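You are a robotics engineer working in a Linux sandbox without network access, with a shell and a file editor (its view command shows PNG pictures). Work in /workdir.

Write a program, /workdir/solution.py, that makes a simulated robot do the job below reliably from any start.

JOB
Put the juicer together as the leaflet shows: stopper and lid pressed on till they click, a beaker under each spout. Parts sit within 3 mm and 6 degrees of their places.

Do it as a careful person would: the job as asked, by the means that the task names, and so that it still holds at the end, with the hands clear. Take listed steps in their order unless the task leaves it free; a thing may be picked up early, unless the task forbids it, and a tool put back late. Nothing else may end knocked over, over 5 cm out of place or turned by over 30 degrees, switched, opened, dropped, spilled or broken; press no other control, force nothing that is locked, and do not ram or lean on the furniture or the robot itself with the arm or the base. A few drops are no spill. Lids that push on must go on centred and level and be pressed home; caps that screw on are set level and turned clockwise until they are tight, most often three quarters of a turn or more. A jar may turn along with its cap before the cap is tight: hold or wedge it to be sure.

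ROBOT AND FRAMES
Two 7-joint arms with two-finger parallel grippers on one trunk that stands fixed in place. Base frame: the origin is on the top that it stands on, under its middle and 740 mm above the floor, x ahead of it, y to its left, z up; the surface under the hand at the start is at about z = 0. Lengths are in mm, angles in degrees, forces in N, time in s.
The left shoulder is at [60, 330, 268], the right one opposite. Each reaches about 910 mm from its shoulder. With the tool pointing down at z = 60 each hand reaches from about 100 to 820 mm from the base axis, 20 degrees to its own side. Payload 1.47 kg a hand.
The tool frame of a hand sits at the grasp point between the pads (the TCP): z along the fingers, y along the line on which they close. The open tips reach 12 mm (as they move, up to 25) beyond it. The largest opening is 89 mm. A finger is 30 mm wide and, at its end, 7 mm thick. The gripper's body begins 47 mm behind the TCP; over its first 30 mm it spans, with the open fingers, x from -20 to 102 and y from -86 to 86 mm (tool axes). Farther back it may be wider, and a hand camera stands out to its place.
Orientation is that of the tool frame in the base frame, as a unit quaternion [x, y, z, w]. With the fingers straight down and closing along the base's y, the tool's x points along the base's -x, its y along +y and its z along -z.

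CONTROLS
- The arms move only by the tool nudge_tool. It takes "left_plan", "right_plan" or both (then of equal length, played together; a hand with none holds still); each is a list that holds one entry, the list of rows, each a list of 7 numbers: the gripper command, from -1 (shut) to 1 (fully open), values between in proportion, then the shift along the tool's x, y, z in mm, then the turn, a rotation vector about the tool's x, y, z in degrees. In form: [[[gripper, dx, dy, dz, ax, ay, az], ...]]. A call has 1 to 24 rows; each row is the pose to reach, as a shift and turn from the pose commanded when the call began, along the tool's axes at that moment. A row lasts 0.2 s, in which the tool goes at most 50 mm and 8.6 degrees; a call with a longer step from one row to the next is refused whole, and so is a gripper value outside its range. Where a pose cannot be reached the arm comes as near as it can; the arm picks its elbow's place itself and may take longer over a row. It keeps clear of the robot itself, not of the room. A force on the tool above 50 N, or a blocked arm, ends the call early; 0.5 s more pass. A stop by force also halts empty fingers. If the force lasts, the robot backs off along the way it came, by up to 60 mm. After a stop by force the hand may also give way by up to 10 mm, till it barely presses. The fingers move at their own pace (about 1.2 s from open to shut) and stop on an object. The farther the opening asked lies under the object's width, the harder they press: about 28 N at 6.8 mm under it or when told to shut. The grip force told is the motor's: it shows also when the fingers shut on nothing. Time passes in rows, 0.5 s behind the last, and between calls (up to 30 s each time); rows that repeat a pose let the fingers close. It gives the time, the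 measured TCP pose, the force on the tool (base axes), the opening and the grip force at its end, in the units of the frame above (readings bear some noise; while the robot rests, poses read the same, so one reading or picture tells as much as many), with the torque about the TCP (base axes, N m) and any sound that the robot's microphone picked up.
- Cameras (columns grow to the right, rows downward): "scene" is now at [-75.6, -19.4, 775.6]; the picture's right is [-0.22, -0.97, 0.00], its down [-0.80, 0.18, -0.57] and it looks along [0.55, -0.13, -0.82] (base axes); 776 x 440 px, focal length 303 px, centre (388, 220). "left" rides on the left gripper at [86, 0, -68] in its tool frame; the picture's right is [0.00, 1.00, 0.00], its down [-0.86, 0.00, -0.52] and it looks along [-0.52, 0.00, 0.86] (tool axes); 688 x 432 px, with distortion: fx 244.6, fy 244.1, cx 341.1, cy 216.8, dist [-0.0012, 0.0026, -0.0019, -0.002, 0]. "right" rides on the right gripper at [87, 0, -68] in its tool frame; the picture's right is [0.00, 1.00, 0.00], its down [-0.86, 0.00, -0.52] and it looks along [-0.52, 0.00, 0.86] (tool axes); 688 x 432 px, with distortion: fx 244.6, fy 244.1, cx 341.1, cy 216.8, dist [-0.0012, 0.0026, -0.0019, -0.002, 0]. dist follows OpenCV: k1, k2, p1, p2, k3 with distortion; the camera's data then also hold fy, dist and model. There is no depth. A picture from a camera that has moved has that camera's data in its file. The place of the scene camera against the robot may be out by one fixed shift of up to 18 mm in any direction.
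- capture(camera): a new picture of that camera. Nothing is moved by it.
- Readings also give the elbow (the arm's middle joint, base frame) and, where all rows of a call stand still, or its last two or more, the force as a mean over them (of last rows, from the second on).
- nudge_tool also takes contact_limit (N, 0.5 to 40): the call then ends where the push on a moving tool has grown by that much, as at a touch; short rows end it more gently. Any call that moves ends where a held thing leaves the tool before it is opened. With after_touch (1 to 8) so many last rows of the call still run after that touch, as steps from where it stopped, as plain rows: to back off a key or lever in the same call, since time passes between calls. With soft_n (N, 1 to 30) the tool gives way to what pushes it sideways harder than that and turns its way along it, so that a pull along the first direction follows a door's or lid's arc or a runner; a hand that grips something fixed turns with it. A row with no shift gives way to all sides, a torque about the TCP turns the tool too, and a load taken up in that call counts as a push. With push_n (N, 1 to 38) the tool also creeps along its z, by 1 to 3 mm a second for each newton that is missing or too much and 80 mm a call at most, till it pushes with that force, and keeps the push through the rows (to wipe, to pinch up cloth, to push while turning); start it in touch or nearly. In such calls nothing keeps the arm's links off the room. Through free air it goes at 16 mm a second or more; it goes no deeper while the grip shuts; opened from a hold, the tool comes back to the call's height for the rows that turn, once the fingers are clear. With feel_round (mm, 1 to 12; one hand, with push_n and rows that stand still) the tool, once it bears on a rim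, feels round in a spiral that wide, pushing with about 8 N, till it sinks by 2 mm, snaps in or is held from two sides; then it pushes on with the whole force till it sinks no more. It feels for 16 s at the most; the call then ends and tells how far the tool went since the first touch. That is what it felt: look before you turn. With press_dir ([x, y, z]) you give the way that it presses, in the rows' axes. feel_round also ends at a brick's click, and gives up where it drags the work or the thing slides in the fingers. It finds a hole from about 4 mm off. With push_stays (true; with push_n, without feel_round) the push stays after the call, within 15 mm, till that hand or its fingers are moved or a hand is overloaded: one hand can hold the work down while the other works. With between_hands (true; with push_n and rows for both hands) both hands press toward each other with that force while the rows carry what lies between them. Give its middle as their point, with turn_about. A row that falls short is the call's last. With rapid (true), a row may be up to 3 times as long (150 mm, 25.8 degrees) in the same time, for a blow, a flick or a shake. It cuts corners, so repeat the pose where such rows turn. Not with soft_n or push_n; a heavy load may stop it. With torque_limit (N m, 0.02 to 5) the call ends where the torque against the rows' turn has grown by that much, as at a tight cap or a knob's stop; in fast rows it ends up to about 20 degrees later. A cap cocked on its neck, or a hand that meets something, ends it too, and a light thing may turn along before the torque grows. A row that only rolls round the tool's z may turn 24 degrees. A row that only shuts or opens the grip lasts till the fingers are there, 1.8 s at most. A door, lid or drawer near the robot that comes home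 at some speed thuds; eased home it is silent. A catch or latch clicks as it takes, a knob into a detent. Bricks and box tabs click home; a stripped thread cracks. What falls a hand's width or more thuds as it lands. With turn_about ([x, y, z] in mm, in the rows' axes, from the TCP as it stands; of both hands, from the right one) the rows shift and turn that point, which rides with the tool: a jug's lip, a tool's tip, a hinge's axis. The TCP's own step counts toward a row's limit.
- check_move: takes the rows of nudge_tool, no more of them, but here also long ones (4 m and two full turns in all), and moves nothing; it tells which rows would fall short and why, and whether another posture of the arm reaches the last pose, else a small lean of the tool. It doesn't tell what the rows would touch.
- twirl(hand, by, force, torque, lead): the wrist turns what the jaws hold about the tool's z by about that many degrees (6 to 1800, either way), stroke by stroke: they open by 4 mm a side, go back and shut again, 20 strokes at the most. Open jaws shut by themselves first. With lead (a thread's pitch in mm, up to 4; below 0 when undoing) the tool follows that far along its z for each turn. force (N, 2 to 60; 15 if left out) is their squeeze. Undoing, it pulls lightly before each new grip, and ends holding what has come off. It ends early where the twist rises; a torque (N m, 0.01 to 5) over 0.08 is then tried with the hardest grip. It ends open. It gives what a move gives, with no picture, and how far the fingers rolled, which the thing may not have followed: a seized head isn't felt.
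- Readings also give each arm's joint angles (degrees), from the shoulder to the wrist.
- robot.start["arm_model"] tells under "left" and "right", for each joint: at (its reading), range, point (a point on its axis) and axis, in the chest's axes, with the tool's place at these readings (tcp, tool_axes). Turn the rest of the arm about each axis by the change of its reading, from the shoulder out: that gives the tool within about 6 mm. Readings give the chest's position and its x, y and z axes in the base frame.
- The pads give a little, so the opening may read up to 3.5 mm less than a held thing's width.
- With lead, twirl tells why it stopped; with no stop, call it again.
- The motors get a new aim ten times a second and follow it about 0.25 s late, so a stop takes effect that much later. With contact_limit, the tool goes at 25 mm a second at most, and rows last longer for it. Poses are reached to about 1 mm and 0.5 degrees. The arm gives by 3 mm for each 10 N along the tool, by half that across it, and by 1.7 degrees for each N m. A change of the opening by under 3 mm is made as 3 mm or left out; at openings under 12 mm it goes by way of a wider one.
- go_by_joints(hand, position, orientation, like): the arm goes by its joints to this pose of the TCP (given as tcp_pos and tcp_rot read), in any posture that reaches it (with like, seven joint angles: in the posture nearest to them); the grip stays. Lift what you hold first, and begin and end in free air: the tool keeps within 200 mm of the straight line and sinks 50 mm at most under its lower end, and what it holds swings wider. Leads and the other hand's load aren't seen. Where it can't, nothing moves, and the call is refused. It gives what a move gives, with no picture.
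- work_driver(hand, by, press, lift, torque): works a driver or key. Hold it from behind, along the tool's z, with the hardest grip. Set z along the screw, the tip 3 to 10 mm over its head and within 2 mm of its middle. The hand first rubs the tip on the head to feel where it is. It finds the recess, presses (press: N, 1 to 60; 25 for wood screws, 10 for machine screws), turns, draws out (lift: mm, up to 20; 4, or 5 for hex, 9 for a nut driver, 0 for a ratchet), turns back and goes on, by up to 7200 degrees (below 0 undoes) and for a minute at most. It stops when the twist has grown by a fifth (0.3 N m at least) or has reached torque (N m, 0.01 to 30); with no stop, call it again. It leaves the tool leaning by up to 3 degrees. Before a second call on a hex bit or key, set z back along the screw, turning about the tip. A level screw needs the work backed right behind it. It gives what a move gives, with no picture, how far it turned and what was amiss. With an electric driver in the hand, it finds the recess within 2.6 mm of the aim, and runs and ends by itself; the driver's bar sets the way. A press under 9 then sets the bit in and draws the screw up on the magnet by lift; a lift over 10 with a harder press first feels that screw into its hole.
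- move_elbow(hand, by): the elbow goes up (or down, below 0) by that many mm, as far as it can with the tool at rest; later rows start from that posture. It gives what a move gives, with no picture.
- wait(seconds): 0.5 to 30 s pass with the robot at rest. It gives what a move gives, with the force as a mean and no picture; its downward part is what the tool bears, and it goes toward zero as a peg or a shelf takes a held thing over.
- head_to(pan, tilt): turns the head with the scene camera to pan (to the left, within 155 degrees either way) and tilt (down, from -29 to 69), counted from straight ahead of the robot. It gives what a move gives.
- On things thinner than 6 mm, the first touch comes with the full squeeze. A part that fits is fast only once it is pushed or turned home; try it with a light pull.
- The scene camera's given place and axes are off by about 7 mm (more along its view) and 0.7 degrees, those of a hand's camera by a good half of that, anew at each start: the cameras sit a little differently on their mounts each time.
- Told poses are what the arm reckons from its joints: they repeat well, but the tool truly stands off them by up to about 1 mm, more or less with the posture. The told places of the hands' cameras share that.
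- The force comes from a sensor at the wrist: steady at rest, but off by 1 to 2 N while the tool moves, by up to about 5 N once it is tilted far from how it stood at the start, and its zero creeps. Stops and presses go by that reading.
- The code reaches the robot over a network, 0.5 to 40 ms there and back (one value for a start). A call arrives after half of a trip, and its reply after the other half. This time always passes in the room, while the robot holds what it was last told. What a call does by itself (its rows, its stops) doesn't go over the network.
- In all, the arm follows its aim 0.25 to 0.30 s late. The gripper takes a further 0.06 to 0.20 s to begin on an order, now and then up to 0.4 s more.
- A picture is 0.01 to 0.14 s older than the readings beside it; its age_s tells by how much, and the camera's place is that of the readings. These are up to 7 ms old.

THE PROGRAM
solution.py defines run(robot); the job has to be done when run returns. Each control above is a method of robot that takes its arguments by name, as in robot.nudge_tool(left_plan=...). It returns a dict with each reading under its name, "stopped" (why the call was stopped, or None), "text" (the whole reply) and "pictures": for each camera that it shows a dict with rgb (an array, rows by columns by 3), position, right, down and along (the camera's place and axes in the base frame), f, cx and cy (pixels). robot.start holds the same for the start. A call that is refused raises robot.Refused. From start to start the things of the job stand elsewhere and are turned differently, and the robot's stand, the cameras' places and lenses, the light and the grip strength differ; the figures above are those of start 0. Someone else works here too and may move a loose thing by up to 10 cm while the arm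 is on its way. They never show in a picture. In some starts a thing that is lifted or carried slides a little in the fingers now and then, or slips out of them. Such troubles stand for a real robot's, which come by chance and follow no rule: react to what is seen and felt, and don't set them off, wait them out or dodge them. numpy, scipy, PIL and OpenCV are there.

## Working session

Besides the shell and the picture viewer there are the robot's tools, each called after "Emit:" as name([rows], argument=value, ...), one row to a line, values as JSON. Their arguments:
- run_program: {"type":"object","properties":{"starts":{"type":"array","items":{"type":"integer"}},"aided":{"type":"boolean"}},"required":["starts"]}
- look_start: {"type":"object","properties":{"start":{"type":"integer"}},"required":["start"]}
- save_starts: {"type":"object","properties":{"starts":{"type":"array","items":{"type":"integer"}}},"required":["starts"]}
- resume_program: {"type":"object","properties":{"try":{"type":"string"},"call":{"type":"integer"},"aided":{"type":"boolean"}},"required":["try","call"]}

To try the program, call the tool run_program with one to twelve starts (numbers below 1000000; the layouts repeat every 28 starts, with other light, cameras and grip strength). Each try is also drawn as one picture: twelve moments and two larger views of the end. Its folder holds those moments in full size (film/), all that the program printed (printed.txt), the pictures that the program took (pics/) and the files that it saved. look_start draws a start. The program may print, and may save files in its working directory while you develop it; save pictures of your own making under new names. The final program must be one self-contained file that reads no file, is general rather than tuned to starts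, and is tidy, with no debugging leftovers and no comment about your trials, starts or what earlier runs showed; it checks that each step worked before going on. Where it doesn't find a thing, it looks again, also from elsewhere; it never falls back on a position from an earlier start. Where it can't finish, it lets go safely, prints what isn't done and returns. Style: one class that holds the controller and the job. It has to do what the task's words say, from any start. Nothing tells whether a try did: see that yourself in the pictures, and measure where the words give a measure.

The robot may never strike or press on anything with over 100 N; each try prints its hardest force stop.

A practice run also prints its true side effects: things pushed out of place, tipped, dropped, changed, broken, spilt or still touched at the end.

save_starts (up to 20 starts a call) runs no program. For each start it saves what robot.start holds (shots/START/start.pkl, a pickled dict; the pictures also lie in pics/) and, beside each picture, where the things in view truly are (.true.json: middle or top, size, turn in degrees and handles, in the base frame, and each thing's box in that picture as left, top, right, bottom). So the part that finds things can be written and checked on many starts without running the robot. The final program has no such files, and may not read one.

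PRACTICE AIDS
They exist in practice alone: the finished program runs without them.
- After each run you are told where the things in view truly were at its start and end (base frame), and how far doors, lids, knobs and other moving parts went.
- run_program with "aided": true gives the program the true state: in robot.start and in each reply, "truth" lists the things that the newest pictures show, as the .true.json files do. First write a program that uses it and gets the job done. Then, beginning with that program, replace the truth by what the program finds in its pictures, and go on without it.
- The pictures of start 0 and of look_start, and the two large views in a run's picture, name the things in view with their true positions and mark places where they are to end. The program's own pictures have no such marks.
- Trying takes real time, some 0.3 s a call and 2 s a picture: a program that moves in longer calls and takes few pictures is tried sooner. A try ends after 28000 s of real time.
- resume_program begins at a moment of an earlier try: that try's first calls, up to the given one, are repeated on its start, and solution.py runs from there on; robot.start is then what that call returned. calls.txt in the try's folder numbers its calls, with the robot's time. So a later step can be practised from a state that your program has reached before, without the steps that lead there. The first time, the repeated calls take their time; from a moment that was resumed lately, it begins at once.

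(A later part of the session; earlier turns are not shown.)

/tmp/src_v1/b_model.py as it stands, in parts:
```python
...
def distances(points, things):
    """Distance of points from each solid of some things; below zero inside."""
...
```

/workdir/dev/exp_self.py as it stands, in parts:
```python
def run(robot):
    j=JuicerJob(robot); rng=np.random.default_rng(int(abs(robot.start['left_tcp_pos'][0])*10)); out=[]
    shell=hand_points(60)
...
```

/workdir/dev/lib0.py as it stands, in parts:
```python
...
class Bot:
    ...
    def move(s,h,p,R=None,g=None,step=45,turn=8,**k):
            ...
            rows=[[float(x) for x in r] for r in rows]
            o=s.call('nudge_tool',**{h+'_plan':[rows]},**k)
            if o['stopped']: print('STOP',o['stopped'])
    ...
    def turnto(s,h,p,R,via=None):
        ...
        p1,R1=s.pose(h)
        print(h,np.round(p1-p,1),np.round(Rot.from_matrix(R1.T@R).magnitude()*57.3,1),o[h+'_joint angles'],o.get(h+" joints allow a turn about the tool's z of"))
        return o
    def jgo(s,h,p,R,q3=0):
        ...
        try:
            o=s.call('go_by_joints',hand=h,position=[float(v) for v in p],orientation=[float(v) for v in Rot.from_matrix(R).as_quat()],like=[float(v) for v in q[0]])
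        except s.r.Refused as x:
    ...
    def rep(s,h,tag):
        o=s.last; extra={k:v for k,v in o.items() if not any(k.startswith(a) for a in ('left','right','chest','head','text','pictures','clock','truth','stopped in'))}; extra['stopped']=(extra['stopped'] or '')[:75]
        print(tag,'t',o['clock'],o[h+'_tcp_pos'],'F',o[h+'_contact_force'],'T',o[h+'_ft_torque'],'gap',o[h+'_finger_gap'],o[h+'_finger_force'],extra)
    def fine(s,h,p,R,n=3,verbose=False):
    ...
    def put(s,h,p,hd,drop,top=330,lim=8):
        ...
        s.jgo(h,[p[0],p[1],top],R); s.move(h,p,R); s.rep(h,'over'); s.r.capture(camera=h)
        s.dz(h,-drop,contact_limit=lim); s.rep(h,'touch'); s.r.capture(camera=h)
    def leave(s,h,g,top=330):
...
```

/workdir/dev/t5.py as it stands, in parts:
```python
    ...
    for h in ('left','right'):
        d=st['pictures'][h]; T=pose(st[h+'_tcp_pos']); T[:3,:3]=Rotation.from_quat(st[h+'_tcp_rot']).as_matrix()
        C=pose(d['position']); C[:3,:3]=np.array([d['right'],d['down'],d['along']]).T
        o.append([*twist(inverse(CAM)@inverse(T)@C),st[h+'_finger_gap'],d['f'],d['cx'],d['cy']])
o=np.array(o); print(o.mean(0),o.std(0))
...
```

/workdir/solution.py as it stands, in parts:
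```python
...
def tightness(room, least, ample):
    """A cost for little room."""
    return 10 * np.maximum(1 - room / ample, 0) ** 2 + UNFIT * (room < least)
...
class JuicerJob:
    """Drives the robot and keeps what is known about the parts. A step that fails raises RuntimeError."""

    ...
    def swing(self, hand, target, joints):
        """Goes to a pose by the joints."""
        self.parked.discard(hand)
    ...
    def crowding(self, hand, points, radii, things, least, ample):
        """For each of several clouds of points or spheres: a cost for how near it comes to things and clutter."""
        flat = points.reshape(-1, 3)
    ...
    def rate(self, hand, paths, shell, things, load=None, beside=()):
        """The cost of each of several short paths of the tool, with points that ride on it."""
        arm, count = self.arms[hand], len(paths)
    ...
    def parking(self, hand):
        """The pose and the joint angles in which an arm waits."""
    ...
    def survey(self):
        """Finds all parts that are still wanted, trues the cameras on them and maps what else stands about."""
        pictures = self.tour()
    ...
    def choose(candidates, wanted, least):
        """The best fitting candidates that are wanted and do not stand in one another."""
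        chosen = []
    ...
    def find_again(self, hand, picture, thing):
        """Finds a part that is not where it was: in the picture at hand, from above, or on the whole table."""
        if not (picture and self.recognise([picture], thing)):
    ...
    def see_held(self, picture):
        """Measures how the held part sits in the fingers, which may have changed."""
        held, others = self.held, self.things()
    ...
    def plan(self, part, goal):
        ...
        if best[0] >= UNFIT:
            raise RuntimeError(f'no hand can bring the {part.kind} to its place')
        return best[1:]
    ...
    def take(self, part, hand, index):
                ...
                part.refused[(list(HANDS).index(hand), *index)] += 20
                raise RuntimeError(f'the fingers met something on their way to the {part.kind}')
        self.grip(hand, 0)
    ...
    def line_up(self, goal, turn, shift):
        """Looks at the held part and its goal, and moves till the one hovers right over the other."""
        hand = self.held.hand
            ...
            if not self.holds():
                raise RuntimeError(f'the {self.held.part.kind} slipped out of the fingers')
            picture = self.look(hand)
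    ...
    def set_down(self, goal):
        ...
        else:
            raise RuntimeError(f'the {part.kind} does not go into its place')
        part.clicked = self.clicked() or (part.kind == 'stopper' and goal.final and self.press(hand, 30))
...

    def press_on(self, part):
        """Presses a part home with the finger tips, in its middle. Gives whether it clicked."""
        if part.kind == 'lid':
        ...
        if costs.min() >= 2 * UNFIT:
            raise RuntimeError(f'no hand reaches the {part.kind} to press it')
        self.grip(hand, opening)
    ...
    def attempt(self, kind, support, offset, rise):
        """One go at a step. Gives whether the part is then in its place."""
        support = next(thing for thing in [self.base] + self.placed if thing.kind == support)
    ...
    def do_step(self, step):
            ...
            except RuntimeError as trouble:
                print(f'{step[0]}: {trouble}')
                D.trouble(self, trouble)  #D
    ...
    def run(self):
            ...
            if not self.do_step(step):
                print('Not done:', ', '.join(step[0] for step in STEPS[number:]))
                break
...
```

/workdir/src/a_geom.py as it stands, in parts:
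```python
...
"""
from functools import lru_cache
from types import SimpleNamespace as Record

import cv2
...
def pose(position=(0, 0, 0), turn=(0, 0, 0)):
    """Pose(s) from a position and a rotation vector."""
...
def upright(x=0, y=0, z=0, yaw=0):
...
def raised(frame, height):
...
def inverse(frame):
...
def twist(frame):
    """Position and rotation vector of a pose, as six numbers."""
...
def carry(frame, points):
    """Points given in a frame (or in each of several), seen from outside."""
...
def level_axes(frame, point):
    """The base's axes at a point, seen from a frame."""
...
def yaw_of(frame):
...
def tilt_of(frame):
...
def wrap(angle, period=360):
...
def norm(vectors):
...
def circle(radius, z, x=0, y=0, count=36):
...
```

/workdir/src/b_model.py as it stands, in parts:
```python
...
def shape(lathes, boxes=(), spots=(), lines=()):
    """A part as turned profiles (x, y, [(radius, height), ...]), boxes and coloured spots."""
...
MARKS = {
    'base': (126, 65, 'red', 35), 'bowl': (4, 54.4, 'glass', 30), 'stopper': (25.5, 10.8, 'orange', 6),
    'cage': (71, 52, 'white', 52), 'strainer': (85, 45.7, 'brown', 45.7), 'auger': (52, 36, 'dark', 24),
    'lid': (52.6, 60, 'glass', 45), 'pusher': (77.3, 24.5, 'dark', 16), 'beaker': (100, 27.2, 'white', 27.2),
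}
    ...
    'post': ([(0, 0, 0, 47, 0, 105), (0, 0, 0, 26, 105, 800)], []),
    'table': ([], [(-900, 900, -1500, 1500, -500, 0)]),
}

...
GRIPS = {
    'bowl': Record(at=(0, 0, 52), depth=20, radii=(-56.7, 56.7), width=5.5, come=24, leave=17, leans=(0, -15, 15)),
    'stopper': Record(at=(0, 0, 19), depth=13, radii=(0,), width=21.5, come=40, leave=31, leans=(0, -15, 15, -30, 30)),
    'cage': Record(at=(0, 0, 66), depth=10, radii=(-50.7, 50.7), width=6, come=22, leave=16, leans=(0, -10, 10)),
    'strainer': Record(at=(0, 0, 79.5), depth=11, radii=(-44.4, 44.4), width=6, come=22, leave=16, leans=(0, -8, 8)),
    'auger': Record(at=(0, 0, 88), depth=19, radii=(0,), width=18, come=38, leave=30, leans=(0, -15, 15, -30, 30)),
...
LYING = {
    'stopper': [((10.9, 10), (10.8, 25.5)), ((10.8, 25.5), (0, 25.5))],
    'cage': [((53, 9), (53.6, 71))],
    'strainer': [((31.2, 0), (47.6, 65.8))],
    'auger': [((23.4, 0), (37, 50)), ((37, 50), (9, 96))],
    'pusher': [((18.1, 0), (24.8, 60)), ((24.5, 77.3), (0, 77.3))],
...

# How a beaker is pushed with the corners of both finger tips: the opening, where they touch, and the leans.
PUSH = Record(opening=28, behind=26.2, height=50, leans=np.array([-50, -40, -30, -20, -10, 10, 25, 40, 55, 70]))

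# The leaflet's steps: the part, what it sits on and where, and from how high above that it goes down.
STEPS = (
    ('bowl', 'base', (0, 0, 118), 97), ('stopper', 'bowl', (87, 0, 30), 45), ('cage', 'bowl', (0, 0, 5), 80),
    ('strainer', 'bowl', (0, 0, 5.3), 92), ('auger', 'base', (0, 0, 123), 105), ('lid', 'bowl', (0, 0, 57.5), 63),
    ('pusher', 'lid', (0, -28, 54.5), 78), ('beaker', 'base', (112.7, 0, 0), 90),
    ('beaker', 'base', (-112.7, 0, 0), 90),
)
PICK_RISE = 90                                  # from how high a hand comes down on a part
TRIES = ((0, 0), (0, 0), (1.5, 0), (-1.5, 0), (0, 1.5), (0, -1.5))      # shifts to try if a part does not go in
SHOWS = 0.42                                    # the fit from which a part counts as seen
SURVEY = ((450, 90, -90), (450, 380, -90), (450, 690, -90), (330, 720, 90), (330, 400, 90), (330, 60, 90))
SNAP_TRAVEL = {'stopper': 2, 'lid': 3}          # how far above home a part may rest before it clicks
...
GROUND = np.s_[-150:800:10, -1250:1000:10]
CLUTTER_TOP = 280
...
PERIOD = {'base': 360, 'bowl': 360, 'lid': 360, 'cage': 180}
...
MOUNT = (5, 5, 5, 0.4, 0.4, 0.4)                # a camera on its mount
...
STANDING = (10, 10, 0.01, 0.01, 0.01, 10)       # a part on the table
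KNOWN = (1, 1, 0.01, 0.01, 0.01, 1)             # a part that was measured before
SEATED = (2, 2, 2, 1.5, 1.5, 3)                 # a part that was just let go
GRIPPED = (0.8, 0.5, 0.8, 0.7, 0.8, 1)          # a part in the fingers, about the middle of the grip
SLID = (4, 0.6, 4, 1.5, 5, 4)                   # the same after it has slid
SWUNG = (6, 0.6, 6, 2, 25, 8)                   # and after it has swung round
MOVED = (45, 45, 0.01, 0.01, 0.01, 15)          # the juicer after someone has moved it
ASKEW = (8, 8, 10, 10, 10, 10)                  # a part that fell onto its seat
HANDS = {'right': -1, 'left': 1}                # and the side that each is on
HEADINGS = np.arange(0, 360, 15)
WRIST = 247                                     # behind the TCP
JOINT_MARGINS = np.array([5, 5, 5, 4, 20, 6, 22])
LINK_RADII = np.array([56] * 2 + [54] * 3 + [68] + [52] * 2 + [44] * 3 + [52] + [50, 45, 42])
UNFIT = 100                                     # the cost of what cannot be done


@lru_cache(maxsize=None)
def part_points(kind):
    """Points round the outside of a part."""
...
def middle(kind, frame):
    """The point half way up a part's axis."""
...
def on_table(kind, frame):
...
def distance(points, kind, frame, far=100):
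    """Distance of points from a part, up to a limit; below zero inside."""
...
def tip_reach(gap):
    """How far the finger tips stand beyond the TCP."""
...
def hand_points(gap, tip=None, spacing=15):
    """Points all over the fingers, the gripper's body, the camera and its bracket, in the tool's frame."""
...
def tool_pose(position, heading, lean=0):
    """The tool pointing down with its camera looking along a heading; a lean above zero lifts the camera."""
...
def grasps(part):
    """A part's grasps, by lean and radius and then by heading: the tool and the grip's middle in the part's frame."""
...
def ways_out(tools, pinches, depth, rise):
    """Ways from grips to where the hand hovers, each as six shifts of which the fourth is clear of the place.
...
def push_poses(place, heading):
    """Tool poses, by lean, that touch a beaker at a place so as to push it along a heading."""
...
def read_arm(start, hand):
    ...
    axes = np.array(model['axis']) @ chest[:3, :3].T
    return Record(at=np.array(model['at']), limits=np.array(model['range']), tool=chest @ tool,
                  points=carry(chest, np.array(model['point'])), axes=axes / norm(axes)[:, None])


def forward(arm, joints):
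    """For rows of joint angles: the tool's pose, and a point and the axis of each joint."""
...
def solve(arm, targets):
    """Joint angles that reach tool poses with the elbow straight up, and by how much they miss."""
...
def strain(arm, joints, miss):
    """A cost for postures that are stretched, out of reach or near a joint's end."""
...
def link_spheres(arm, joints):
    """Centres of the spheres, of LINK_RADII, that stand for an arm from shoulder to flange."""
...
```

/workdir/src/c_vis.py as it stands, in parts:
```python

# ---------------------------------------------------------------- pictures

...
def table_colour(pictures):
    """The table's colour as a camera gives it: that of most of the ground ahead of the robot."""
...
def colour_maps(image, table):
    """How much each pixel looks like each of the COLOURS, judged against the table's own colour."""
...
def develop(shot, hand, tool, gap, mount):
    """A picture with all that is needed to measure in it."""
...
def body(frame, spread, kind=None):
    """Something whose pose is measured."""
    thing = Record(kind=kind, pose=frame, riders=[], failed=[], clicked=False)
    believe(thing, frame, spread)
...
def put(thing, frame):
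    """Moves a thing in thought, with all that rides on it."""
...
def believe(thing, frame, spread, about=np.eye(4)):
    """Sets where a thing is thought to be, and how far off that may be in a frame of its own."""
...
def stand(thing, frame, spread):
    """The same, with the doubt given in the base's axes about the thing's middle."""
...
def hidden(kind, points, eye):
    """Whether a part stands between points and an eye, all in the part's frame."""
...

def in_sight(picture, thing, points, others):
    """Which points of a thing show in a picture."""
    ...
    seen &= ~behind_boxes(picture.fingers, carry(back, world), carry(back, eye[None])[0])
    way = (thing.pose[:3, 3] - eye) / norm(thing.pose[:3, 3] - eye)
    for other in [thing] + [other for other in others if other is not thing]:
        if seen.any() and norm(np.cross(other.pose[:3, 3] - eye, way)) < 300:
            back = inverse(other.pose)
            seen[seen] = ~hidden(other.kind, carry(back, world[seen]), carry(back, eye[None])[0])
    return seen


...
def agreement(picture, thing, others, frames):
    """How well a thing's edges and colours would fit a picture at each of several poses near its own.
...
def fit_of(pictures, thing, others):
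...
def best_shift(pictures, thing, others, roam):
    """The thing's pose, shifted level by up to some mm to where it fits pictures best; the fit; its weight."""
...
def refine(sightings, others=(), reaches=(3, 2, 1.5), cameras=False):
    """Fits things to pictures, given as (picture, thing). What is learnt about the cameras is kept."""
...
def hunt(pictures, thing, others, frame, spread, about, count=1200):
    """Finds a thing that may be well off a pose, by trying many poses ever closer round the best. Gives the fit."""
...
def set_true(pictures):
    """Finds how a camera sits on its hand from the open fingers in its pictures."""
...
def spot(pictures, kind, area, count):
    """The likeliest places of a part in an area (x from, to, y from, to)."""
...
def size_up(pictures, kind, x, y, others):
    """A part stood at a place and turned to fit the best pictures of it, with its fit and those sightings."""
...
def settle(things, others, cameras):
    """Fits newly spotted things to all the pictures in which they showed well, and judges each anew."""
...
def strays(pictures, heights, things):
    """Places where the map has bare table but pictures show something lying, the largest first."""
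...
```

```bash
cd /workdir; cat > src/d_job.py <<'E'

# ---------------------------------------------------------------- the job

def tightness(room, least, ample):
    """A cost for little room."""
    return 10 * np.maximum(1 - room / ample, 0) ** 2 + UNFIT * (room < least)


def without(things, *some):
    return [thing for thing in things if not any(thing is other for other in some)]


def apart(one, other):
    """The level distance between the middles of two things."""
    return norm((middle(one.kind, one.pose) - middle(other.kind, other.pose))[:2])


def seat(goal):
    return goal.support.pose @ pose(goal.offset)


def table_goal(x, y, yaw=0):
    """A stop on the table, on the way to a part's place."""
    return Record(support=body(upright(x, y, 0, yaw), KNOWN), offset=(0, 0, 0), rise=PICK_RISE, final=False)


def choose(candidates, wanted, least):
    """The best fitting candidates that are wanted and do not stand in one another."""
    chosen = []
    for thing in sorted(candidates, key=lambda thing: -thing.fit):
        if (thing.fit > least and [other.kind for other in chosen].count(thing.kind) < wanted.count(thing.kind)
                and all(apart(thing, other) > 0.8 * (MARKS[thing.kind][1] + MARKS[other.kind][1]) for other in chosen)):
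            chosen.append(thing)
    return chosen


def best_grasp(kind, taking, setting):
    """The least cost of taking a part and setting it down with one grasp, and which hand and grasp that is."""
    setting = setting.reshape(len(HANDS), -1, len(HEADINGS))
    setting = np.min([np.roll(setting, turn // 15, -1) for turn in range(0, 360, PERIOD.get(kind, 15))], 0)
    cost = taking + setting.reshape(taking.shape)
    side, index = np.unravel_index(cost.argmin(), cost.shape)
    return Record(cost=cost.min(), hand=list(HANDS)[side], index=index)


class JuicerJob:
    """Drives the robot and keeps what is known about the parts. A step that fails raises RuntimeError."""

    def __init__(self, robot):
        self.robot = robot
        self.reading = robot.start
        self.arms = {hand: read_arm(robot.start, hand) for hand in HANDS}
        self.aim = {hand: self.tool(hand) for hand in HANDS}
        self.opening = dict.fromkeys(HANDS, WIDE)
        self.hand = 'right'                     # the hand that moved last
        self.parked = set()
        self.trail = []                         # poses by which that hand came into a tight place
        self.mounts = {hand: body(pose(), MOUNT) for hand in HANDS}
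        self.table = {}                         # the table's colour in each camera
        self.tours = 0
        self.fixtures = [body(upright(), KNOWN, 'post')]
        self.fixtures += [body(arm.foot, KNOWN, 'column') for arm in self.arms.values()]
        self.heights = None                     # how high things may stand on the table
        self.room = None                        # the distance from all of them that are no parts
        self.wall = np.inf
        self.base = None
        self.loose = []                         # parts that are not yet in their places
        self.placed = {}                        # those that are, by their step
        self.part = self.goal = None            # what is being worked on
        self.held = None

    # ------------------------------------------------------------ readings and plain moves

    def call(self, control, **arguments):
        self.reading = getattr(self.robot, control)(**arguments)
        sound = str(self.reading.get('heard'))
        if self.part and self.part.kind in SNAP_TRAVEL and ('snap' in sound or 'click' in sound):
            self.part.clicked = True
        D.call(self, control, arguments)  #D
        return self.reading

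    def tool(self, hand):
        return pose(self.reading[hand + '_tcp_pos'],
                    Rotation.from_quat(self.reading[hand + '_tcp_rot']).as_rotvec(degrees=True))

    def joints(self, hand):
        return np.array(self.reading[hand + '_joint angles'], float)

    def gap(self, hand):
        return self.reading[hand + '_finger_gap']

    def lift_force(self, hand):
        return self.reading[hand + '_contact_force'][2]

    def nudge(self, hand, moves, **limits):
        rows = [[2 * self.opening[hand] / WIDE - 1, *map(float, move)] for move in moves]
        return self.call('nudge_tool', **{hand + '_plan': [rows]}, **limits)

    def grip(self, hand, opening):
        if opening != self.opening[hand]:
            self.opening[hand] = opening
            self.nudge(hand, np.zeros((1, 6)))

    def glide(self, hand, target, step=25, touch=None):
        """Goes straight to a pose, in rows of some mm. Gives False if a touch or anything else kept it from there."""
        while True:
            move = twist(inverse(self.aim[hand]) @ target)
            count = int(np.ceil(max(norm(move[:3]) / step, norm(move[3:]) / 5, 1)))
            moves = np.outer(np.arange(1, min(count, 24) + 1) / count, move)
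            if self.nudge(hand, moves, **({'contact_limit': touch} if touch else {}))['stopped']:
                self.aim[hand] = self.tool(hand)
                return False
            self.aim[hand] = self.aim[hand] @ pose(moves[-1, :3], moves[-1, 3:])
            D.landed(self, hand)  #D
            if count <= 24:
                return norm(self.tool(hand)[:2, 3] - target[:2, 3]) < 4

    def feel_along(self, hand, targets, step=5, touch=6):
        """Goes through some poses till something is touched, and remembers the way back."""
        for target in targets:
            self.trail.append(self.aim[hand])
            if not self.glide(hand, target, step, touch):
                return False
        return True

    def back_out(self):
        while self.trail:
            self.glide(self.hand, self.trail.pop(), 12)

    def leave(self, hand, tool, way):
        """Goes from a grip to where the hand hovers. Gives whether it got there."""
        self.trail.clear()
        return all(self.glide(hand, pose(way[i]) @ tool, step) for i, step in ((1, 6), (3, 12), (5, 25)))

    def swing(self, hand, target, joints):
        """Goes to a pose by the joints."""
        self.call('go_by_joints', hand=hand, position=target[:3, 3].tolist(), like=joints.tolist(),
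                  orientation=Rotation.from_matrix(target[:3, :3]).as_quat().tolist())
        self.aim[hand] = target
        D.landed(self, hand, joints)  #D
        if self.reading['stopped'] or norm(self.tool(hand)[:3, 3] - target[:3, 3]) > 5:
            self.aim[hand] = self.tool(hand)
            raise RuntimeError(f'the {hand} arm did not get there: {self.reading["stopped"]}')

    # ------------------------------------------------------------ room and routes

    def things(self):
        """The parts that stand about."""
        return without([self.base, *self.placed.values(), *self.loose], None, self.held and self.held.part)

    def clutter_distance(self, points):
        if self.room is None:
            return points[..., 2] - CLUTTER_TOP + 50
        cells = (points - [GROUND[0].start, GROUND[1].start, 0]) / 10
        return ndimage.map_coordinates(self.room, np.moveaxis(cells, -1, 0), order=1, mode='nearest')

    def crowding(self, points, radii, things, least, ample):
        """For each of several clouds of points or spheres: a cost for how near it comes to things and clutter."""
        cost = 2 * tightness((self.clutter_distance(points) - radii).min(1), -8, 32)
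        low, high = points[..., :2].min((0, 1)) - 220, points[..., :2].max((0, 1)) + 220
        for thing in things:
            if (low < thing.pose[:2, 3]).all() and (thing.pose[:2, 3] < high).all():
                room = distance(points, thing.kind, thing.pose, ample + np.max(radii)) - radii
                cost += tightness(room.min(1), least, ample)
        return cost

    def hemming(self, hand, points, radii):
        """The same for the table, the wall and the robot itself, from which the arm keeps its own distances."""
        own, other, far = self.arms[hand], self.arms[OTHER[hand]], 75 + np.max(radii)
        rooms = [points[..., 2] - 2, self.wall - 4 - points[..., 0], norm(points - own.points[1]) - 106]
        rooms += [distance(points, kind, frame, far) - kept
                  for kind, frame, kept in (('post', pose(), 6), ('column', own.foot, 18), ('column', other.foot, 50))]
        low, high = points.min((0, 1)) - far, points.max((0, 1)) + far
        rooms += [norm(points - centre) - radius - 50 for centre, radius in zip(other.waiting, LINK_RADII)
                  if (low - radius < centre).all() and (centre < high + radius).all()]
        return tightness((np.min(rooms, 0) - radii).min(1), 0, 20)

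    def arm_cost(self, hand, joints, things):
        spheres, radii = link_spheres(self.arms[hand], joints)[:, 5:], LINK_RADII[5:]
        return self.crowding(spheres, radii, things, 6, 30) + self.hemming(hand, spheres, radii)

    def rate(self, hand, paths, shell, things, least=1):
        """The cost of each of several short paths of the tool, with points that ride on it."""
        arm, count = self.arms[hand], len(paths)
        joints, miss = solve(arm, paths[:, [0, -1]].reshape(-1, 4, 4))
        cost = strain(arm, joints, miss).reshape(count, 2).sum(1)
        joints = joints.reshape(count, 2, 7)
        cost += UNFIT * (abs(joints[:, 0] - joints[:, 1]).max(1) > 70)
        fit = cost < UNFIT
        if fit.any():
            cost[fit] += self.arm_cost(hand, joints[fit].reshape(-1, 7), things).reshape(-1, 2).max(1)
            fit = cost < UNFIT
        if fit.any():
            points = carry(paths[fit], shell).reshape(fit.sum(), -1, 3)
            cost[fit] += self.crowding(points, 0, things, least, 12) + self.hemming(hand, points, 0)
        return cost

    def either_hand(self, paths, shell, things):
        """The same for both hands; the one at work is preferred."""
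        return np.array([self.rate(hand, paths, shell, things) + 3 * (hand != self.hand) for hand in HANDS])

    def routes(self, hand, target):
        """Lists of poses with joint angles that lead to a pose, rising first and sinking last; the roomiest first."""
        arm, things, lifts = self.arms[hand], self.things(), np.array([0, 50, 110, 180, 260])
        ends = np.concatenate([raised(self.tool(hand), lifts), raised(target, lifts)])
        for end, lift in zip(ends, np.tile(lifts, 2)):
            wrist = end[:3, 3] - WRIST * end[:3, 2] - arm.points[0]
            out = norm(wrist[:2])
            if lift:
                end[:2, 3] += wrist[:2] * (np.clip(out, 260, np.sqrt(max(680 ** 2 - wrist[2] ** 2, 9e4))) / out - 1)
        joints, miss = solve(arm, ends)
        joints[0] = self.joints(hand)
        usable = (miss < 1) & (abs(joints) < abs(arm.limits).max(1) - 1).all(1) & (ends[:, 2, 3] < 520)
        shell = hand_points(self.gap(hand), spacing=25)
        if self.held and self.held.hand == hand:
            shell = np.vstack([shell, carry(self.held.place, part_points(self.held.part.kind))])

        def leg(start, end, count, ample):
            between = np.linspace(joints[start], joints[end], count)[1:-1]
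            points = carry(forward(arm, between)[0], shell)
            return (self.crowding(points, 0, things, 3, ample) + self.hemming(hand, points, 0)
                    + self.arm_cost(hand, between, things)).max()

        ups = {0: 0, **{i: leg(0, i, 6, 15) for i in range(1, 5) if usable[i]}}
        downs = {5: 0, **{j: leg(j, 5, 6, 15) for j in range(6, 10) if usable[j]}}
        for cost, i, j in sorted((ups[i] + leg(i, j, 18, 60) + downs[j] + 0.3 * (i + j), i, j)
                                 for i in ups for j in downs):
            D.route(hand, cost, i, j)  #D
            stops, corner_points = [], list(dict.fromkeys([0, i, j, 5]))
            for start, end in zip(corner_points, corner_points[1:]):
                between = np.linspace(joints[start], joints[end], int(abs(joints[end, 0] - joints[start, 0]) // 65) + 2)
                stops += [*zip(forward(arm, between)[0][1:-1], between[1:-1]), (ends[end], joints[end])]
            yield stops

    def route(self, hand, target):
        """Takes a hand through free air to a pose."""
        self.hand = hand
        self.parked.discard(hand)
        self.trail.clear()
        for tries in range(5):
            *_, stops = islice(self.routes(hand, target), tries + 1)
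            try:
                for stop in stops:
                    self.swing(hand, *stop)
                return
            except self.robot.Refused as refusal:
                D.log('REFUSED', refusal)  #D
                reason = refusal
                self.glide(hand, raised(self.aim[hand], 15), 5, touch=6)
        raise RuntimeError(f'the {hand} arm cannot go there: {reason}')

    def park(self, hand):
        if hand not in self.parked:
            self.route(hand, self.arms[hand].parking)
            self.parked.add(hand)

    def travel(self, hand, target, opening):
        """Takes a hand to a pose and an opening, with the other arm out of the way."""
        self.park(OTHER[hand])
        self.grip(hand, min(opening, self.opening[hand]))
        self.route(hand, target)
        self.grip(hand, opening)

    # ------------------------------------------------------------ looking

    def look(self, hand):
        shot = self.call('capture', camera=hand)['pictures'][hand]
        picture = develop(shot, hand, self.tool(hand), self.gap(hand), self.mounts[hand])
        if hand in self.table:
            picture.colours = colour_maps(picture.image, self.table[hand])
        D.look(self, picture)  #D
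        return picture

    def tour(self):
        """Pictures of the whole table from both hands, each time from other places."""
        pictures, shift = [], self.tours % 3
        self.tours += 1
        for hand, side in HANDS.items():
            own = []
            for x, y, heading in SURVEY:
                self.travel(hand, tool_pose((x - 40 * shift, side * (y + 60 * shift), 400), side * heading), WIDE)
                own.append(self.look(hand))
            if hand not in self.table:
                set_true(own)
                self.table[hand] = table_colour(own)
                for picture in own:
                    picture.colours = colour_maps(picture.image, self.table[hand])
            pictures += own
        return pictures

    def survey(self):
        """Finds all parts that are still wanted, trues the cameras on them and maps what else stands about."""
        pictures = self.tour()
        wanted = [step[0] for step in STEPS if step not in self.placed] + ['base'] * (not self.placed)
        fixed = [self.base, *self.placed.values()] if self.placed else []
        candidates = [size_up(pictures, kind, x, y, fixed) for kind in dict.fromkeys(wanted)
                      for x, y in spot(pictures, kind, (-60, 740, -1150, 800), 2 + 2 * wanted.count(kind))]
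        candidates = [thing for thing in candidates if all(apart(thing, other) > 25 for other in fixed)]
        clear = choose(candidates, wanted, 0.55)
        settle(clear, clear + fixed, True)
        for thing in without(candidates, *clear):
            settle([thing], fixed, False)
        for kind in dict.fromkeys(wanted):
            if [thing.kind for thing in clear].count(kind) < wanted.count(kind):
                candidates += self.fallen(pictures, kind, clear + fixed)
        found = choose(candidates, wanted, 0.38)
        self.loose = [thing for thing in found if thing.kind != 'base']
        self.base = next((thing for thing in found + fixed if thing.kind == 'base'), None)
        self.map_clutter(pictures)
        D.surveyed(self, candidates)  #D

    def map_clutter(self, pictures):
        self.heights = np.full(np.mgrid[GROUND].shape[1:], float(CLUTTER_TOP))
        for picture in pictures:
            carve(self.heights, picture)
        self.wall = np.mgrid[GROUND[0]][(self.heights == 0).sum(1) >= 10].max(initial=500) + 5
        self.heights[footprints(self.things() + self.fixtures, 20)] = 0
        self.room = clutter_room(self.heights)

    def views_of(self, thing, count):
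        """Pictures of where a thing is thought to be, from well above it and from headings far apart."""
        centre, headings = middle(thing.kind, thing.pose), np.tile(HEADINGS, 2)
        heights = np.repeat([max(centre[2] + 150, 250), 360], len(HEADINGS))
        views = upright(*centre[:2], heights) @ tool_pose((0, 0, 0), headings) @ upright(x=50)
        cost = self.either_hand(views[:, None], hand_points(WIDE), self.things()) + heights / 40
        points, others = carry(thing.pose, part_points(thing.kind)), without(self.things(), thing)
        for number, eye in enumerate(carry(views, CAMERA)[:, 0]):
            cost[:, number] += 30 * np.mean(screened(points, eye, others))
        pictures = []
        while len(pictures) < count and cost.min() < UNFIT:
            side, best = np.unravel_index(cost.argmin(), cost.shape)
            cost += 30 * np.maximum(1 - abs(wrap(headings - headings[best])) / 120, 0)
            cost[1 - side] += 5
            self.travel(list(HANDS)[side], views[best], WIDE)
            pictures.append(self.look(self.hand))
        return pictures

    def track(self, picture, thing, spread, roam):
        """Fits a thing anew within some mm of where it was. Gives whether it is there; None if it cannot be seen."""
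        before, others = thing.pose, self.things() + ([self.held.part] if self.held else [])
        stand(thing, before, spread)
        put(thing, best_shift([picture], thing, others, roam)[0])
        refine([(picture, thing)], others)
        (fit,), weight = agreement(picture, thing, others, thing.pose[None])
        D.tracked(self, picture, thing, before, fit, weight)  #D
        if fit < SHOWS or weight < (150 if thing is self.base else 30):
            put(thing, before)
            return None if weight < (300 if thing is self.base else 30) else False
        return True

    def see_juicer(self, picture):
        """Measures the juicer as a whole, which may have been moved. Gives whether it shows."""
        base, before = self.base, self.base.pose
        seen = self.track(picture, base, BUILT if base.riders else KNOWN, 3)
        if seen is False:
            seen = hunt([picture], base, self.things(), before, MOVED, pose(), 2500) > SHOWS + 0.1
            D.log('juicer hunted', seen, twist(inverse(before) @ base.pose))  #D
            if not seen:
                put(base, before)
        return seen

    def see_held(self, picture):
        """Measures how the held part sits in the fingers, which may have changed."""
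        held, others = self.held, self.things()
        part, expected = held.part, picture.tool @ held.place
        believe(part, expected, GRIPPED, held.pinch)
        refine([(picture, part)], others)
        best, best_fit = part.pose, fit_of([picture], part, others)
        D.held(self, picture, expected, 'steady', best_fit)  #D
        for spread in (SLID, SWUNG):
            fit = hunt([picture], part, others, expected, spread, held.pinch)
            D.held(self, picture, expected, 'SLID' if fit > best_fit + 0.04 else 'slid', fit)  #D
            if fit > best_fit + 0.04:
                best, best_fit = part.pose, fit
            if best_fit > 0.6:
                break
        put(part, best)
        held.place = inverse(picture.tool) @ best

    def fallen(self, pictures, kind, others):
        """Candidates for a part that lies on its side, or askew on its seat."""
        candidates = []
        if self.heights is not None and kind in LYING:
            candidates += [size_up_lying(pictures, kind, place, others)
                           for place in strays(pictures, self.heights, others + self.fixtures)[:3]]
        if self.part and self.part.kind == kind and not on_table(kind, seat(self.goal)):
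            frame = seat(self.goal)
            frame = frame @ upright(yaw=(yaw_of(self.part.pose) - yaw_of(frame)) * (PERIOD.get(kind) != 360))
            thing = body(frame, SEATED, kind)
            thing.fit = hunt(pictures, thing, others, frame, ASKEW, level_axes(frame, middle(kind, frame)))
            if middle(kind, thing.pose)[2] > middle(kind, frame)[2] - 3:
                candidates.append(thing)
        return candidates

    def recognise(self, pictures, part, least):
        """Looks for a part round where it was; with several pictures also for a fallen one. Gives whether it shows."""
        (x, y, _), others = middle(part.kind, part.pose), without(self.things(), part)
        candidates = [size_up(pictures, part.kind, *place, others)
                      for place in spot(pictures, part.kind, (x - 250, x + 250, y - 250, y + 250), 4)]
        candidates = [thing for thing in candidates if all(apart(thing, other) > 25 for other in others)]
        for thing in candidates:
            settle([thing], others, False)
        if len(pictures) > 1 and not choose(candidates, [part.kind], 0.65):
            candidates += self.fallen(pictures, part.kind, others)
        D.recognised(self, part, candidates)  #D
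        found = choose(candidates, [part.kind], least)
        if found:
            put(part, found[0].pose)
        return bool(found)

    def find_again(self, part, picture=None):
        """Finds a part that is not where it was: in the picture at hand, from above, or on the whole table."""
        if not (picture and self.recognise([picture], part, 0.55)):
            if not self.recognise(self.views_of(part, 3), part, SHOWS):
                self.survey()

    # ------------------------------------------------------------ choosing a grasp

    def rate_ways(self, hand, part, frames, places, pinches, rise, opening):
        """For a part at some poses and sitting so in the tool: costs, and the best ways with and without it."""
        grip, others = GRIPS[part.kind], without(self.things(), part)
        shell, tools = hand_points(opening, tip_reach(grip.width)), frames @ inverse(places)
        stacked = not on_table(part.kind, frames[0])
        least = 4 if opening == grip.leave and not stacked else 1
        ways = ways_out(tools, frames @ pinches, grip.depth, rise)[:1 if stacked else 2 if len(grip.radii) > 1 else 4]

        def rubbing(chosen, paths):
            points = carry(inverse(frames[chosen, None]) @ paths, shell)
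            return tightness(distance(points, part.kind, pose(), 5).min((1, 2), initial=5), 1, 5)

        still = self.rate(hand, tools[:, None], shell, others, least)
        still[still < UNFIT] += rubbing(still < UNFIT, tools[still < UNFIT, None])
        loaded, empty = np.tile(still + UNFIT, (2, len(ways), 1))
        for number, way in enumerate(ways):
            chosen = (still < UNFIT) & (np.maximum(loaded.min(0), empty.min(0)) > still + 3 + number)
            if chosen.any():
                shifts = pose(way[chosen])
                cost = self.rate(hand, shifts @ tools[chosen, None], shell, others, least) + number
                empty[number, chosen] = cost + rubbing(chosen, shifts @ tools[chosen, None])
                if not stacked:
                    load = carry(shifts @ frames[chosen, None], part_points(part.kind)).reshape(len(cost), -1, 3)
                    cost += np.minimum(self.crowding(load, 0, others + self.fixtures, -2, 10), 60)
                loaded[number, chosen] = cost
        each = np.arange(len(tools))
        return np.maximum(loaded.min(0), empty.min(0)), ways[loaded.argmin(0), each], ways[empty.argmin(0), each]

    def grasp_costs(self, part, frame, rise, opening):
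        """The cost of each of a part's grasps at a pose, by hand."""
        options = grasps(part)
        frames = np.tile(frame, (len(options.tools), 1, 1))
        return np.array([self.rate_ways(hand, part, frames, inverse(options.tools), options.pinches, rise, opening)[0]
                         for hand in HANDS]) + (options.leans / 30) ** 2

    def setting_costs(self, part, goal):
        return self.grasp_costs(part, seat(goal), goal.rise, GRIPS[part.kind].leave)

    def taking_costs(self, part):
        """Grasps like those that have failed count for worse."""
        cost = self.grasp_costs(part, part.pose, self.pick_rise(part), GRIPS[part.kind].come)
        tools = grasps(part).tools
        for hand, tool in part.failed:
            cost[list(HANDS).index(hand)] += 4 + 15 * (norm(tools[:, :3, :3] - tool[:3, :3]).max(1) < 0.45)
        return cost + [[2 * (hand != self.hand)] for hand in HANDS]

    def pick_rise(self, part):
        return PICK_RISE if on_table(part.kind, part.pose) else self.goal.rise

    def free_spots(self, part, near):
        """Stops on the bare table, the roomiest and nearest to a place first."""
        grid = np.mgrid[160:560:20, -700:500:20, 20:21].reshape(3, -1).T.astype(float)
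        room = np.min([distance(grid, thing.kind, thing.pose, 200)
                       for thing in without(self.things(), part) + self.fixtures] + [self.clutter_distance(grid)], 0)
        room -= norm(part_points(part.kind)[:, :2]).max()
        merit = np.where(room > 12, np.minimum(room, 70) - 0.2 * norm(grid[:, :2] - near), -np.inf)
        spots = []
        while len(spots) < 5 and np.isfinite(merit.max()):
            spots.append(grid[merit.argmax(), :2])
            merit[norm(grid[:, :2] - spots[-1]) < 70] = -np.inf
        return [table_goal(*place, yaw) for place in spots for yaw in range(0, PERIOD.get(part.kind, 90), 90)]

    def plan(self, part, goal):
        """The hand and grasp that bring a part to its goal, or to a stop from where that can be done."""
        taking, setting = self.taking_costs(part), self.setting_costs(part, goal)
        D.log('plan', part.kind, 'taking', taking.min(1), 'setting', setting.min(1))  #D
        if part.kind == 'beaker' and setting.min() > 20:
            starts = [(push.cost + 10, stop, self.setting_costs(part, stop)) for push, stop in self.push_starts(part)]
            D.log('  push starts', [(round(c), round(s.min())) for c, _, s in starts])  #D
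            _, goal, setting = min([(0, goal, setting)] + starts, key=lambda entry: entry[0] + entry[2].min())
        best, enough = best_grasp(part.kind, taking, setting), taking.min() + setting.min() + 30
        for stop in self.free_spots(part, (340, 0)) if max(taking.min(), setting.min()) < UNFIT else ():
            if best.cost < enough:
                break
            there = self.setting_costs(part, stop)
            first = best_grasp(part.kind, taking, there)
            first.cost = max(first.cost, best_grasp(part.kind, there, setting).cost) + 15
            D.log('  stop', seat(stop)[:2, 3], first.cost)  #D
            if first.cost < best.cost:
                best, goal = first, stop
        D.log('  ->', best.hand, round(best.cost, 1), 'lean', grasps(part).leans[best.index], goal.final)  #D
        if best.cost >= 1.5 * UNFIT or max(taking.min(), setting.min()) >= UNFIT:
            raise RuntimeError(f'no hand can bring the {part.kind} to its place')
        return best, goal

    def plan_push(self, part, place):
        """The cheapest way to push a beaker from a place to its goal."""
        target, others = seat(self.goal)[:3, 3], without(self.things(), part)
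        shell, length = hand_points(PUSH.opening), norm((target - place)[:2])
        paths = []
        for turn in (turn for turn in (0, -15, 15, -30, 30, -45, 45) if length * abs(np.sin(np.radians(turn))) < 3):
            heading = np.degrees(np.arctan2(*(target - place)[1::-1])) + turn
            back = upright(yaw=heading)[:3, 0] * -(length + 14)
            shifts = pose([0 * back, back / 2, back, back + (0, 0, 40), back + (0, 0, 80)])
            paths += [shifts @ tool for tool in push_poses(target - back * PUSH.short / norm(back), heading)]
        paths = np.array(paths)
        cost = self.either_hand(paths, shell, others)
        for frame, poses, least in ((pose(target), paths[:, :1], -4), (pose(place), paths[:, 2:], 4)):
            cost += UNFIT * (distance(carry(poses, shell), part.kind, frame, 10).min((1, 2)) < least)
        line = carry(pose(np.linspace(place, target, 5)), part_points(part.kind)).reshape(1, -1, 3)
        cost += np.minimum(self.crowding(line, 0, others, 1, 8), UNFIT) + np.arange(len(paths)) // len(PUSH.leans)
        side, best = np.unravel_index(cost.argmin(), cost.shape)
        return Record(cost=cost.min(), hand=list(HANDS)[side], path=paths[best])

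    def push_starts(self, part):
        """The best few stops from which a beaker can be pushed to its goal, each with that push."""
        places = np.vstack([circle(length, 0, *seat(self.goal)[:2, 3], 24) for length in (45, 70)])
        room = np.min([distance(places + (0, 0, 50), thing.kind, thing.pose)
                       for thing in without(self.things(), part) + self.fixtures], 0)
        starts = [(self.plan_push(part, place), table_goal(*place[:2])) for place in places[room > 36]]
        return sorted((start for start in starts if start[0].cost < UNFIT), key=lambda start: start[0].cost)[:8]

    # ------------------------------------------------------------ taking and setting down

    def holds(self):
        return self.gap(self.held.hand) > 0.6 * GRIPS[self.held.part.kind].width

    def check_hold(self):
        if not self.holds():
            raise RuntimeError(f'the {self.held.part.kind} slipped out of the fingers')

    def still_there(self, part, planned):
        """Looks at a part that the hand is coming for. If it is not where it was, backs out and finds it."""
        picture = self.look(self.hand)
        seen = self.track(picture, part, STANDING if on_table(part.kind, part.pose) else SEATED, 6)
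        moved = twist(inverse(planned) @ part.pose)
        if seen is not False and norm(moved[:3]) < 8 and norm(moved[3:]) < 8:
            return True
        self.back_out()
        if not seen:
            self.find_again(part, picture)
        return False

    def take(self, part, hand, index):
        """Takes a part with a grasp. Gives False if it does not stand where the grasp was chosen."""
        grip, planned, options = GRIPS[part.kind], part.pose, grasps(part)
        grasp, pinch = options.tools[index], options.pinches[index]
        _, (way_out,), (way_in,) = self.rate_ways(hand, part, planned[None], inverse(grasp)[None], pinch[None],
                                                  self.pick_rise(part), grip.come)
        part.failed.append((hand, grasp))
        self.travel(hand, pose(way_in[5]) @ planned @ grasp, grip.come)
        for stage in ((5, 3), (3, 1, 0)):
            if not self.still_there(part, planned):
                part.failed.pop()
                return False
            if not self.feel_along(hand, pose(way_in[list(stage)]) @ part.pose @ grasp):
                raise RuntimeError(f'the fingers met something on their way to the {part.kind}')
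        self.grip(hand, 0)
        if abs(self.gap(hand) - grip.width) > 3.5:
            self.grip(hand, min(max(grip.come, self.gap(hand) + 10), WIDE))
            raise RuntimeError(f'the fingers did not close on the {part.kind}')
        self.held = Record(part=part, hand=hand, place=inverse(grasp), pinch=pinch)
        part.failed.pop()
        part.pressed = False
        if not self.leave(hand, self.aim[hand], way_out):
            raise RuntimeError(f'the {part.kind} did not come away')
        return True

    def holding_at(self, goal, turn):
        """The tool's pose with the held part at a goal, turned so about its axis."""
        return seat(goal) @ upright(yaw=turn) @ inverse(self.held.place)

    def carry_over(self, goal):
        """Brings the held part over a goal. Gives its turn there, the way in and the way out."""
        hand, part = self.held.hand, self.held.part
        turns = np.arange(0, 360, PERIOD.get(part.kind, 15))
        places, pinches = (np.tile(frame, (len(turns), 1, 1)) for frame in (self.held.place, self.held.pinch))
        cost, ways_in, ways_back = self.rate_ways(hand, part, seat(goal) @ upright(yaw=turns), places, pinches,
                                                  goal.rise, GRIPS[part.kind].leave)
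        best = cost.argmin()
        D.log('carry', part.kind, round(cost.min(), 1), 'turn', turns[best], ways_in[best, 3], ways_back[best, 3])  #D
        if cost[best] >= UNFIT:
            raise RuntimeError(f'the {part.kind} cannot be set down there as it sits in the fingers')
        self.travel(hand, pose(ways_in[best, 5]) @ self.holding_at(goal, turns[best]), 0)
        return turns[best], ways_in[best], ways_back[best]

    def line_up(self, goal):
        """Looks at the held part and its goal, and moves till the one hovers right over the other."""
        hand, chosen = self.held.hand, None
        for _ in range(8):
            picture = self.look(hand)
            self.check_hold()
            self.see_held(picture)
            if chosen:
                if goal.final and self.see_juicer(picture) and goal.support is not self.base:
                    self.track(picture, goal.support, RIDING, 1)
                target = pose(chosen[1][5]) @ self.holding_at(goal, chosen[0])
                change = twist(inverse(self.aim[hand]) @ target)
                if norm(change[:3]) < 15 and norm(change[3:]) < 8:
                    if self.glide(hand, target) and norm(change[:3]) < 4 and norm(change[3:]) < 2.5:
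                        return chosen
                    continue
            chosen = self.carry_over(goal)
        raise RuntimeError(f'the {self.held.part.kind} does not come to rest over its place')

    def set_down(self, goal):
        """Brings the held part to a goal, feels it go home, and lets go."""
        hand, part = self.held.hand, self.held.part
        proud = SNAP_TRAVEL.get(part.kind, 0) * goal.final
        for aside in TRIES:
            turn, way_in, way_out = self.line_up(goal)
            home = pose((*aside, 0)) @ self.holding_at(goal, turn)
            if self.feel_along(hand, pose([way_in[5], way_in[3], (0, 0, proud + 6)][not any(aside):]) @ home):
                self.feel_along(hand, [raised(home, -6)], 1.5, 4)
            self.check_hold()
            short = self.tool(hand)[:3, 3] - home[:3, 3]
            D.log('set', part.kind, 'aside', aside, 'short', short, self.reading[hand + '_contact_force'])  #D
            if part.clicked or (norm(short[:2]) < 4 and -4 < short[2] < proud + 5.5):
                break
            self.back_out()
        else:
            raise RuntimeError(f'the {part.kind} does not go into its place')
        if part.kind == 'stopper' and goal.final:
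            self.press(hand, part, 30)
        self.grip(hand, GRIPS[part.kind].leave)
        self.held = None
        put(part, seat(goal) @ upright(yaw=turn))
        self.leave(hand, self.aim[hand], way_out)

    def press(self, hand, part, most):
        """Pushes down in small steps till a part clicks or the force has grown by so much, and eases off."""
        rest, start = self.lift_force(hand), self.aim[hand]
        for depth in np.arange(2, 40, 2):
            if part.clicked or self.lift_force(hand) - rest > most or self.tool(hand)[2, 3] < start[2, 3] - 12:
                break
            self.glide(hand, raised(start, -depth))
            D.log('  press', self.tool(hand)[2, 3].round(1), round(self.lift_force(hand) - rest, 1))  #D
        self.glide(hand, raised(start, self.tool(hand)[2, 3] - start[2, 3]), 6)

    def press_on(self, part):
        """Presses a part home with the finger tips, in its middle."""
        opening, top, headings = PRESSES[part.kind]
        tools = part.pose @ tool_pose((0, 0, top + tip_reach(opening)), headings)
        paths = raised(tools[:, None], np.linspace(3, 75, 4))
        cost = self.either_hand(paths, hand_points(opening), self.things())
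        side, best = np.unravel_index(cost.argmin(), cost.shape)
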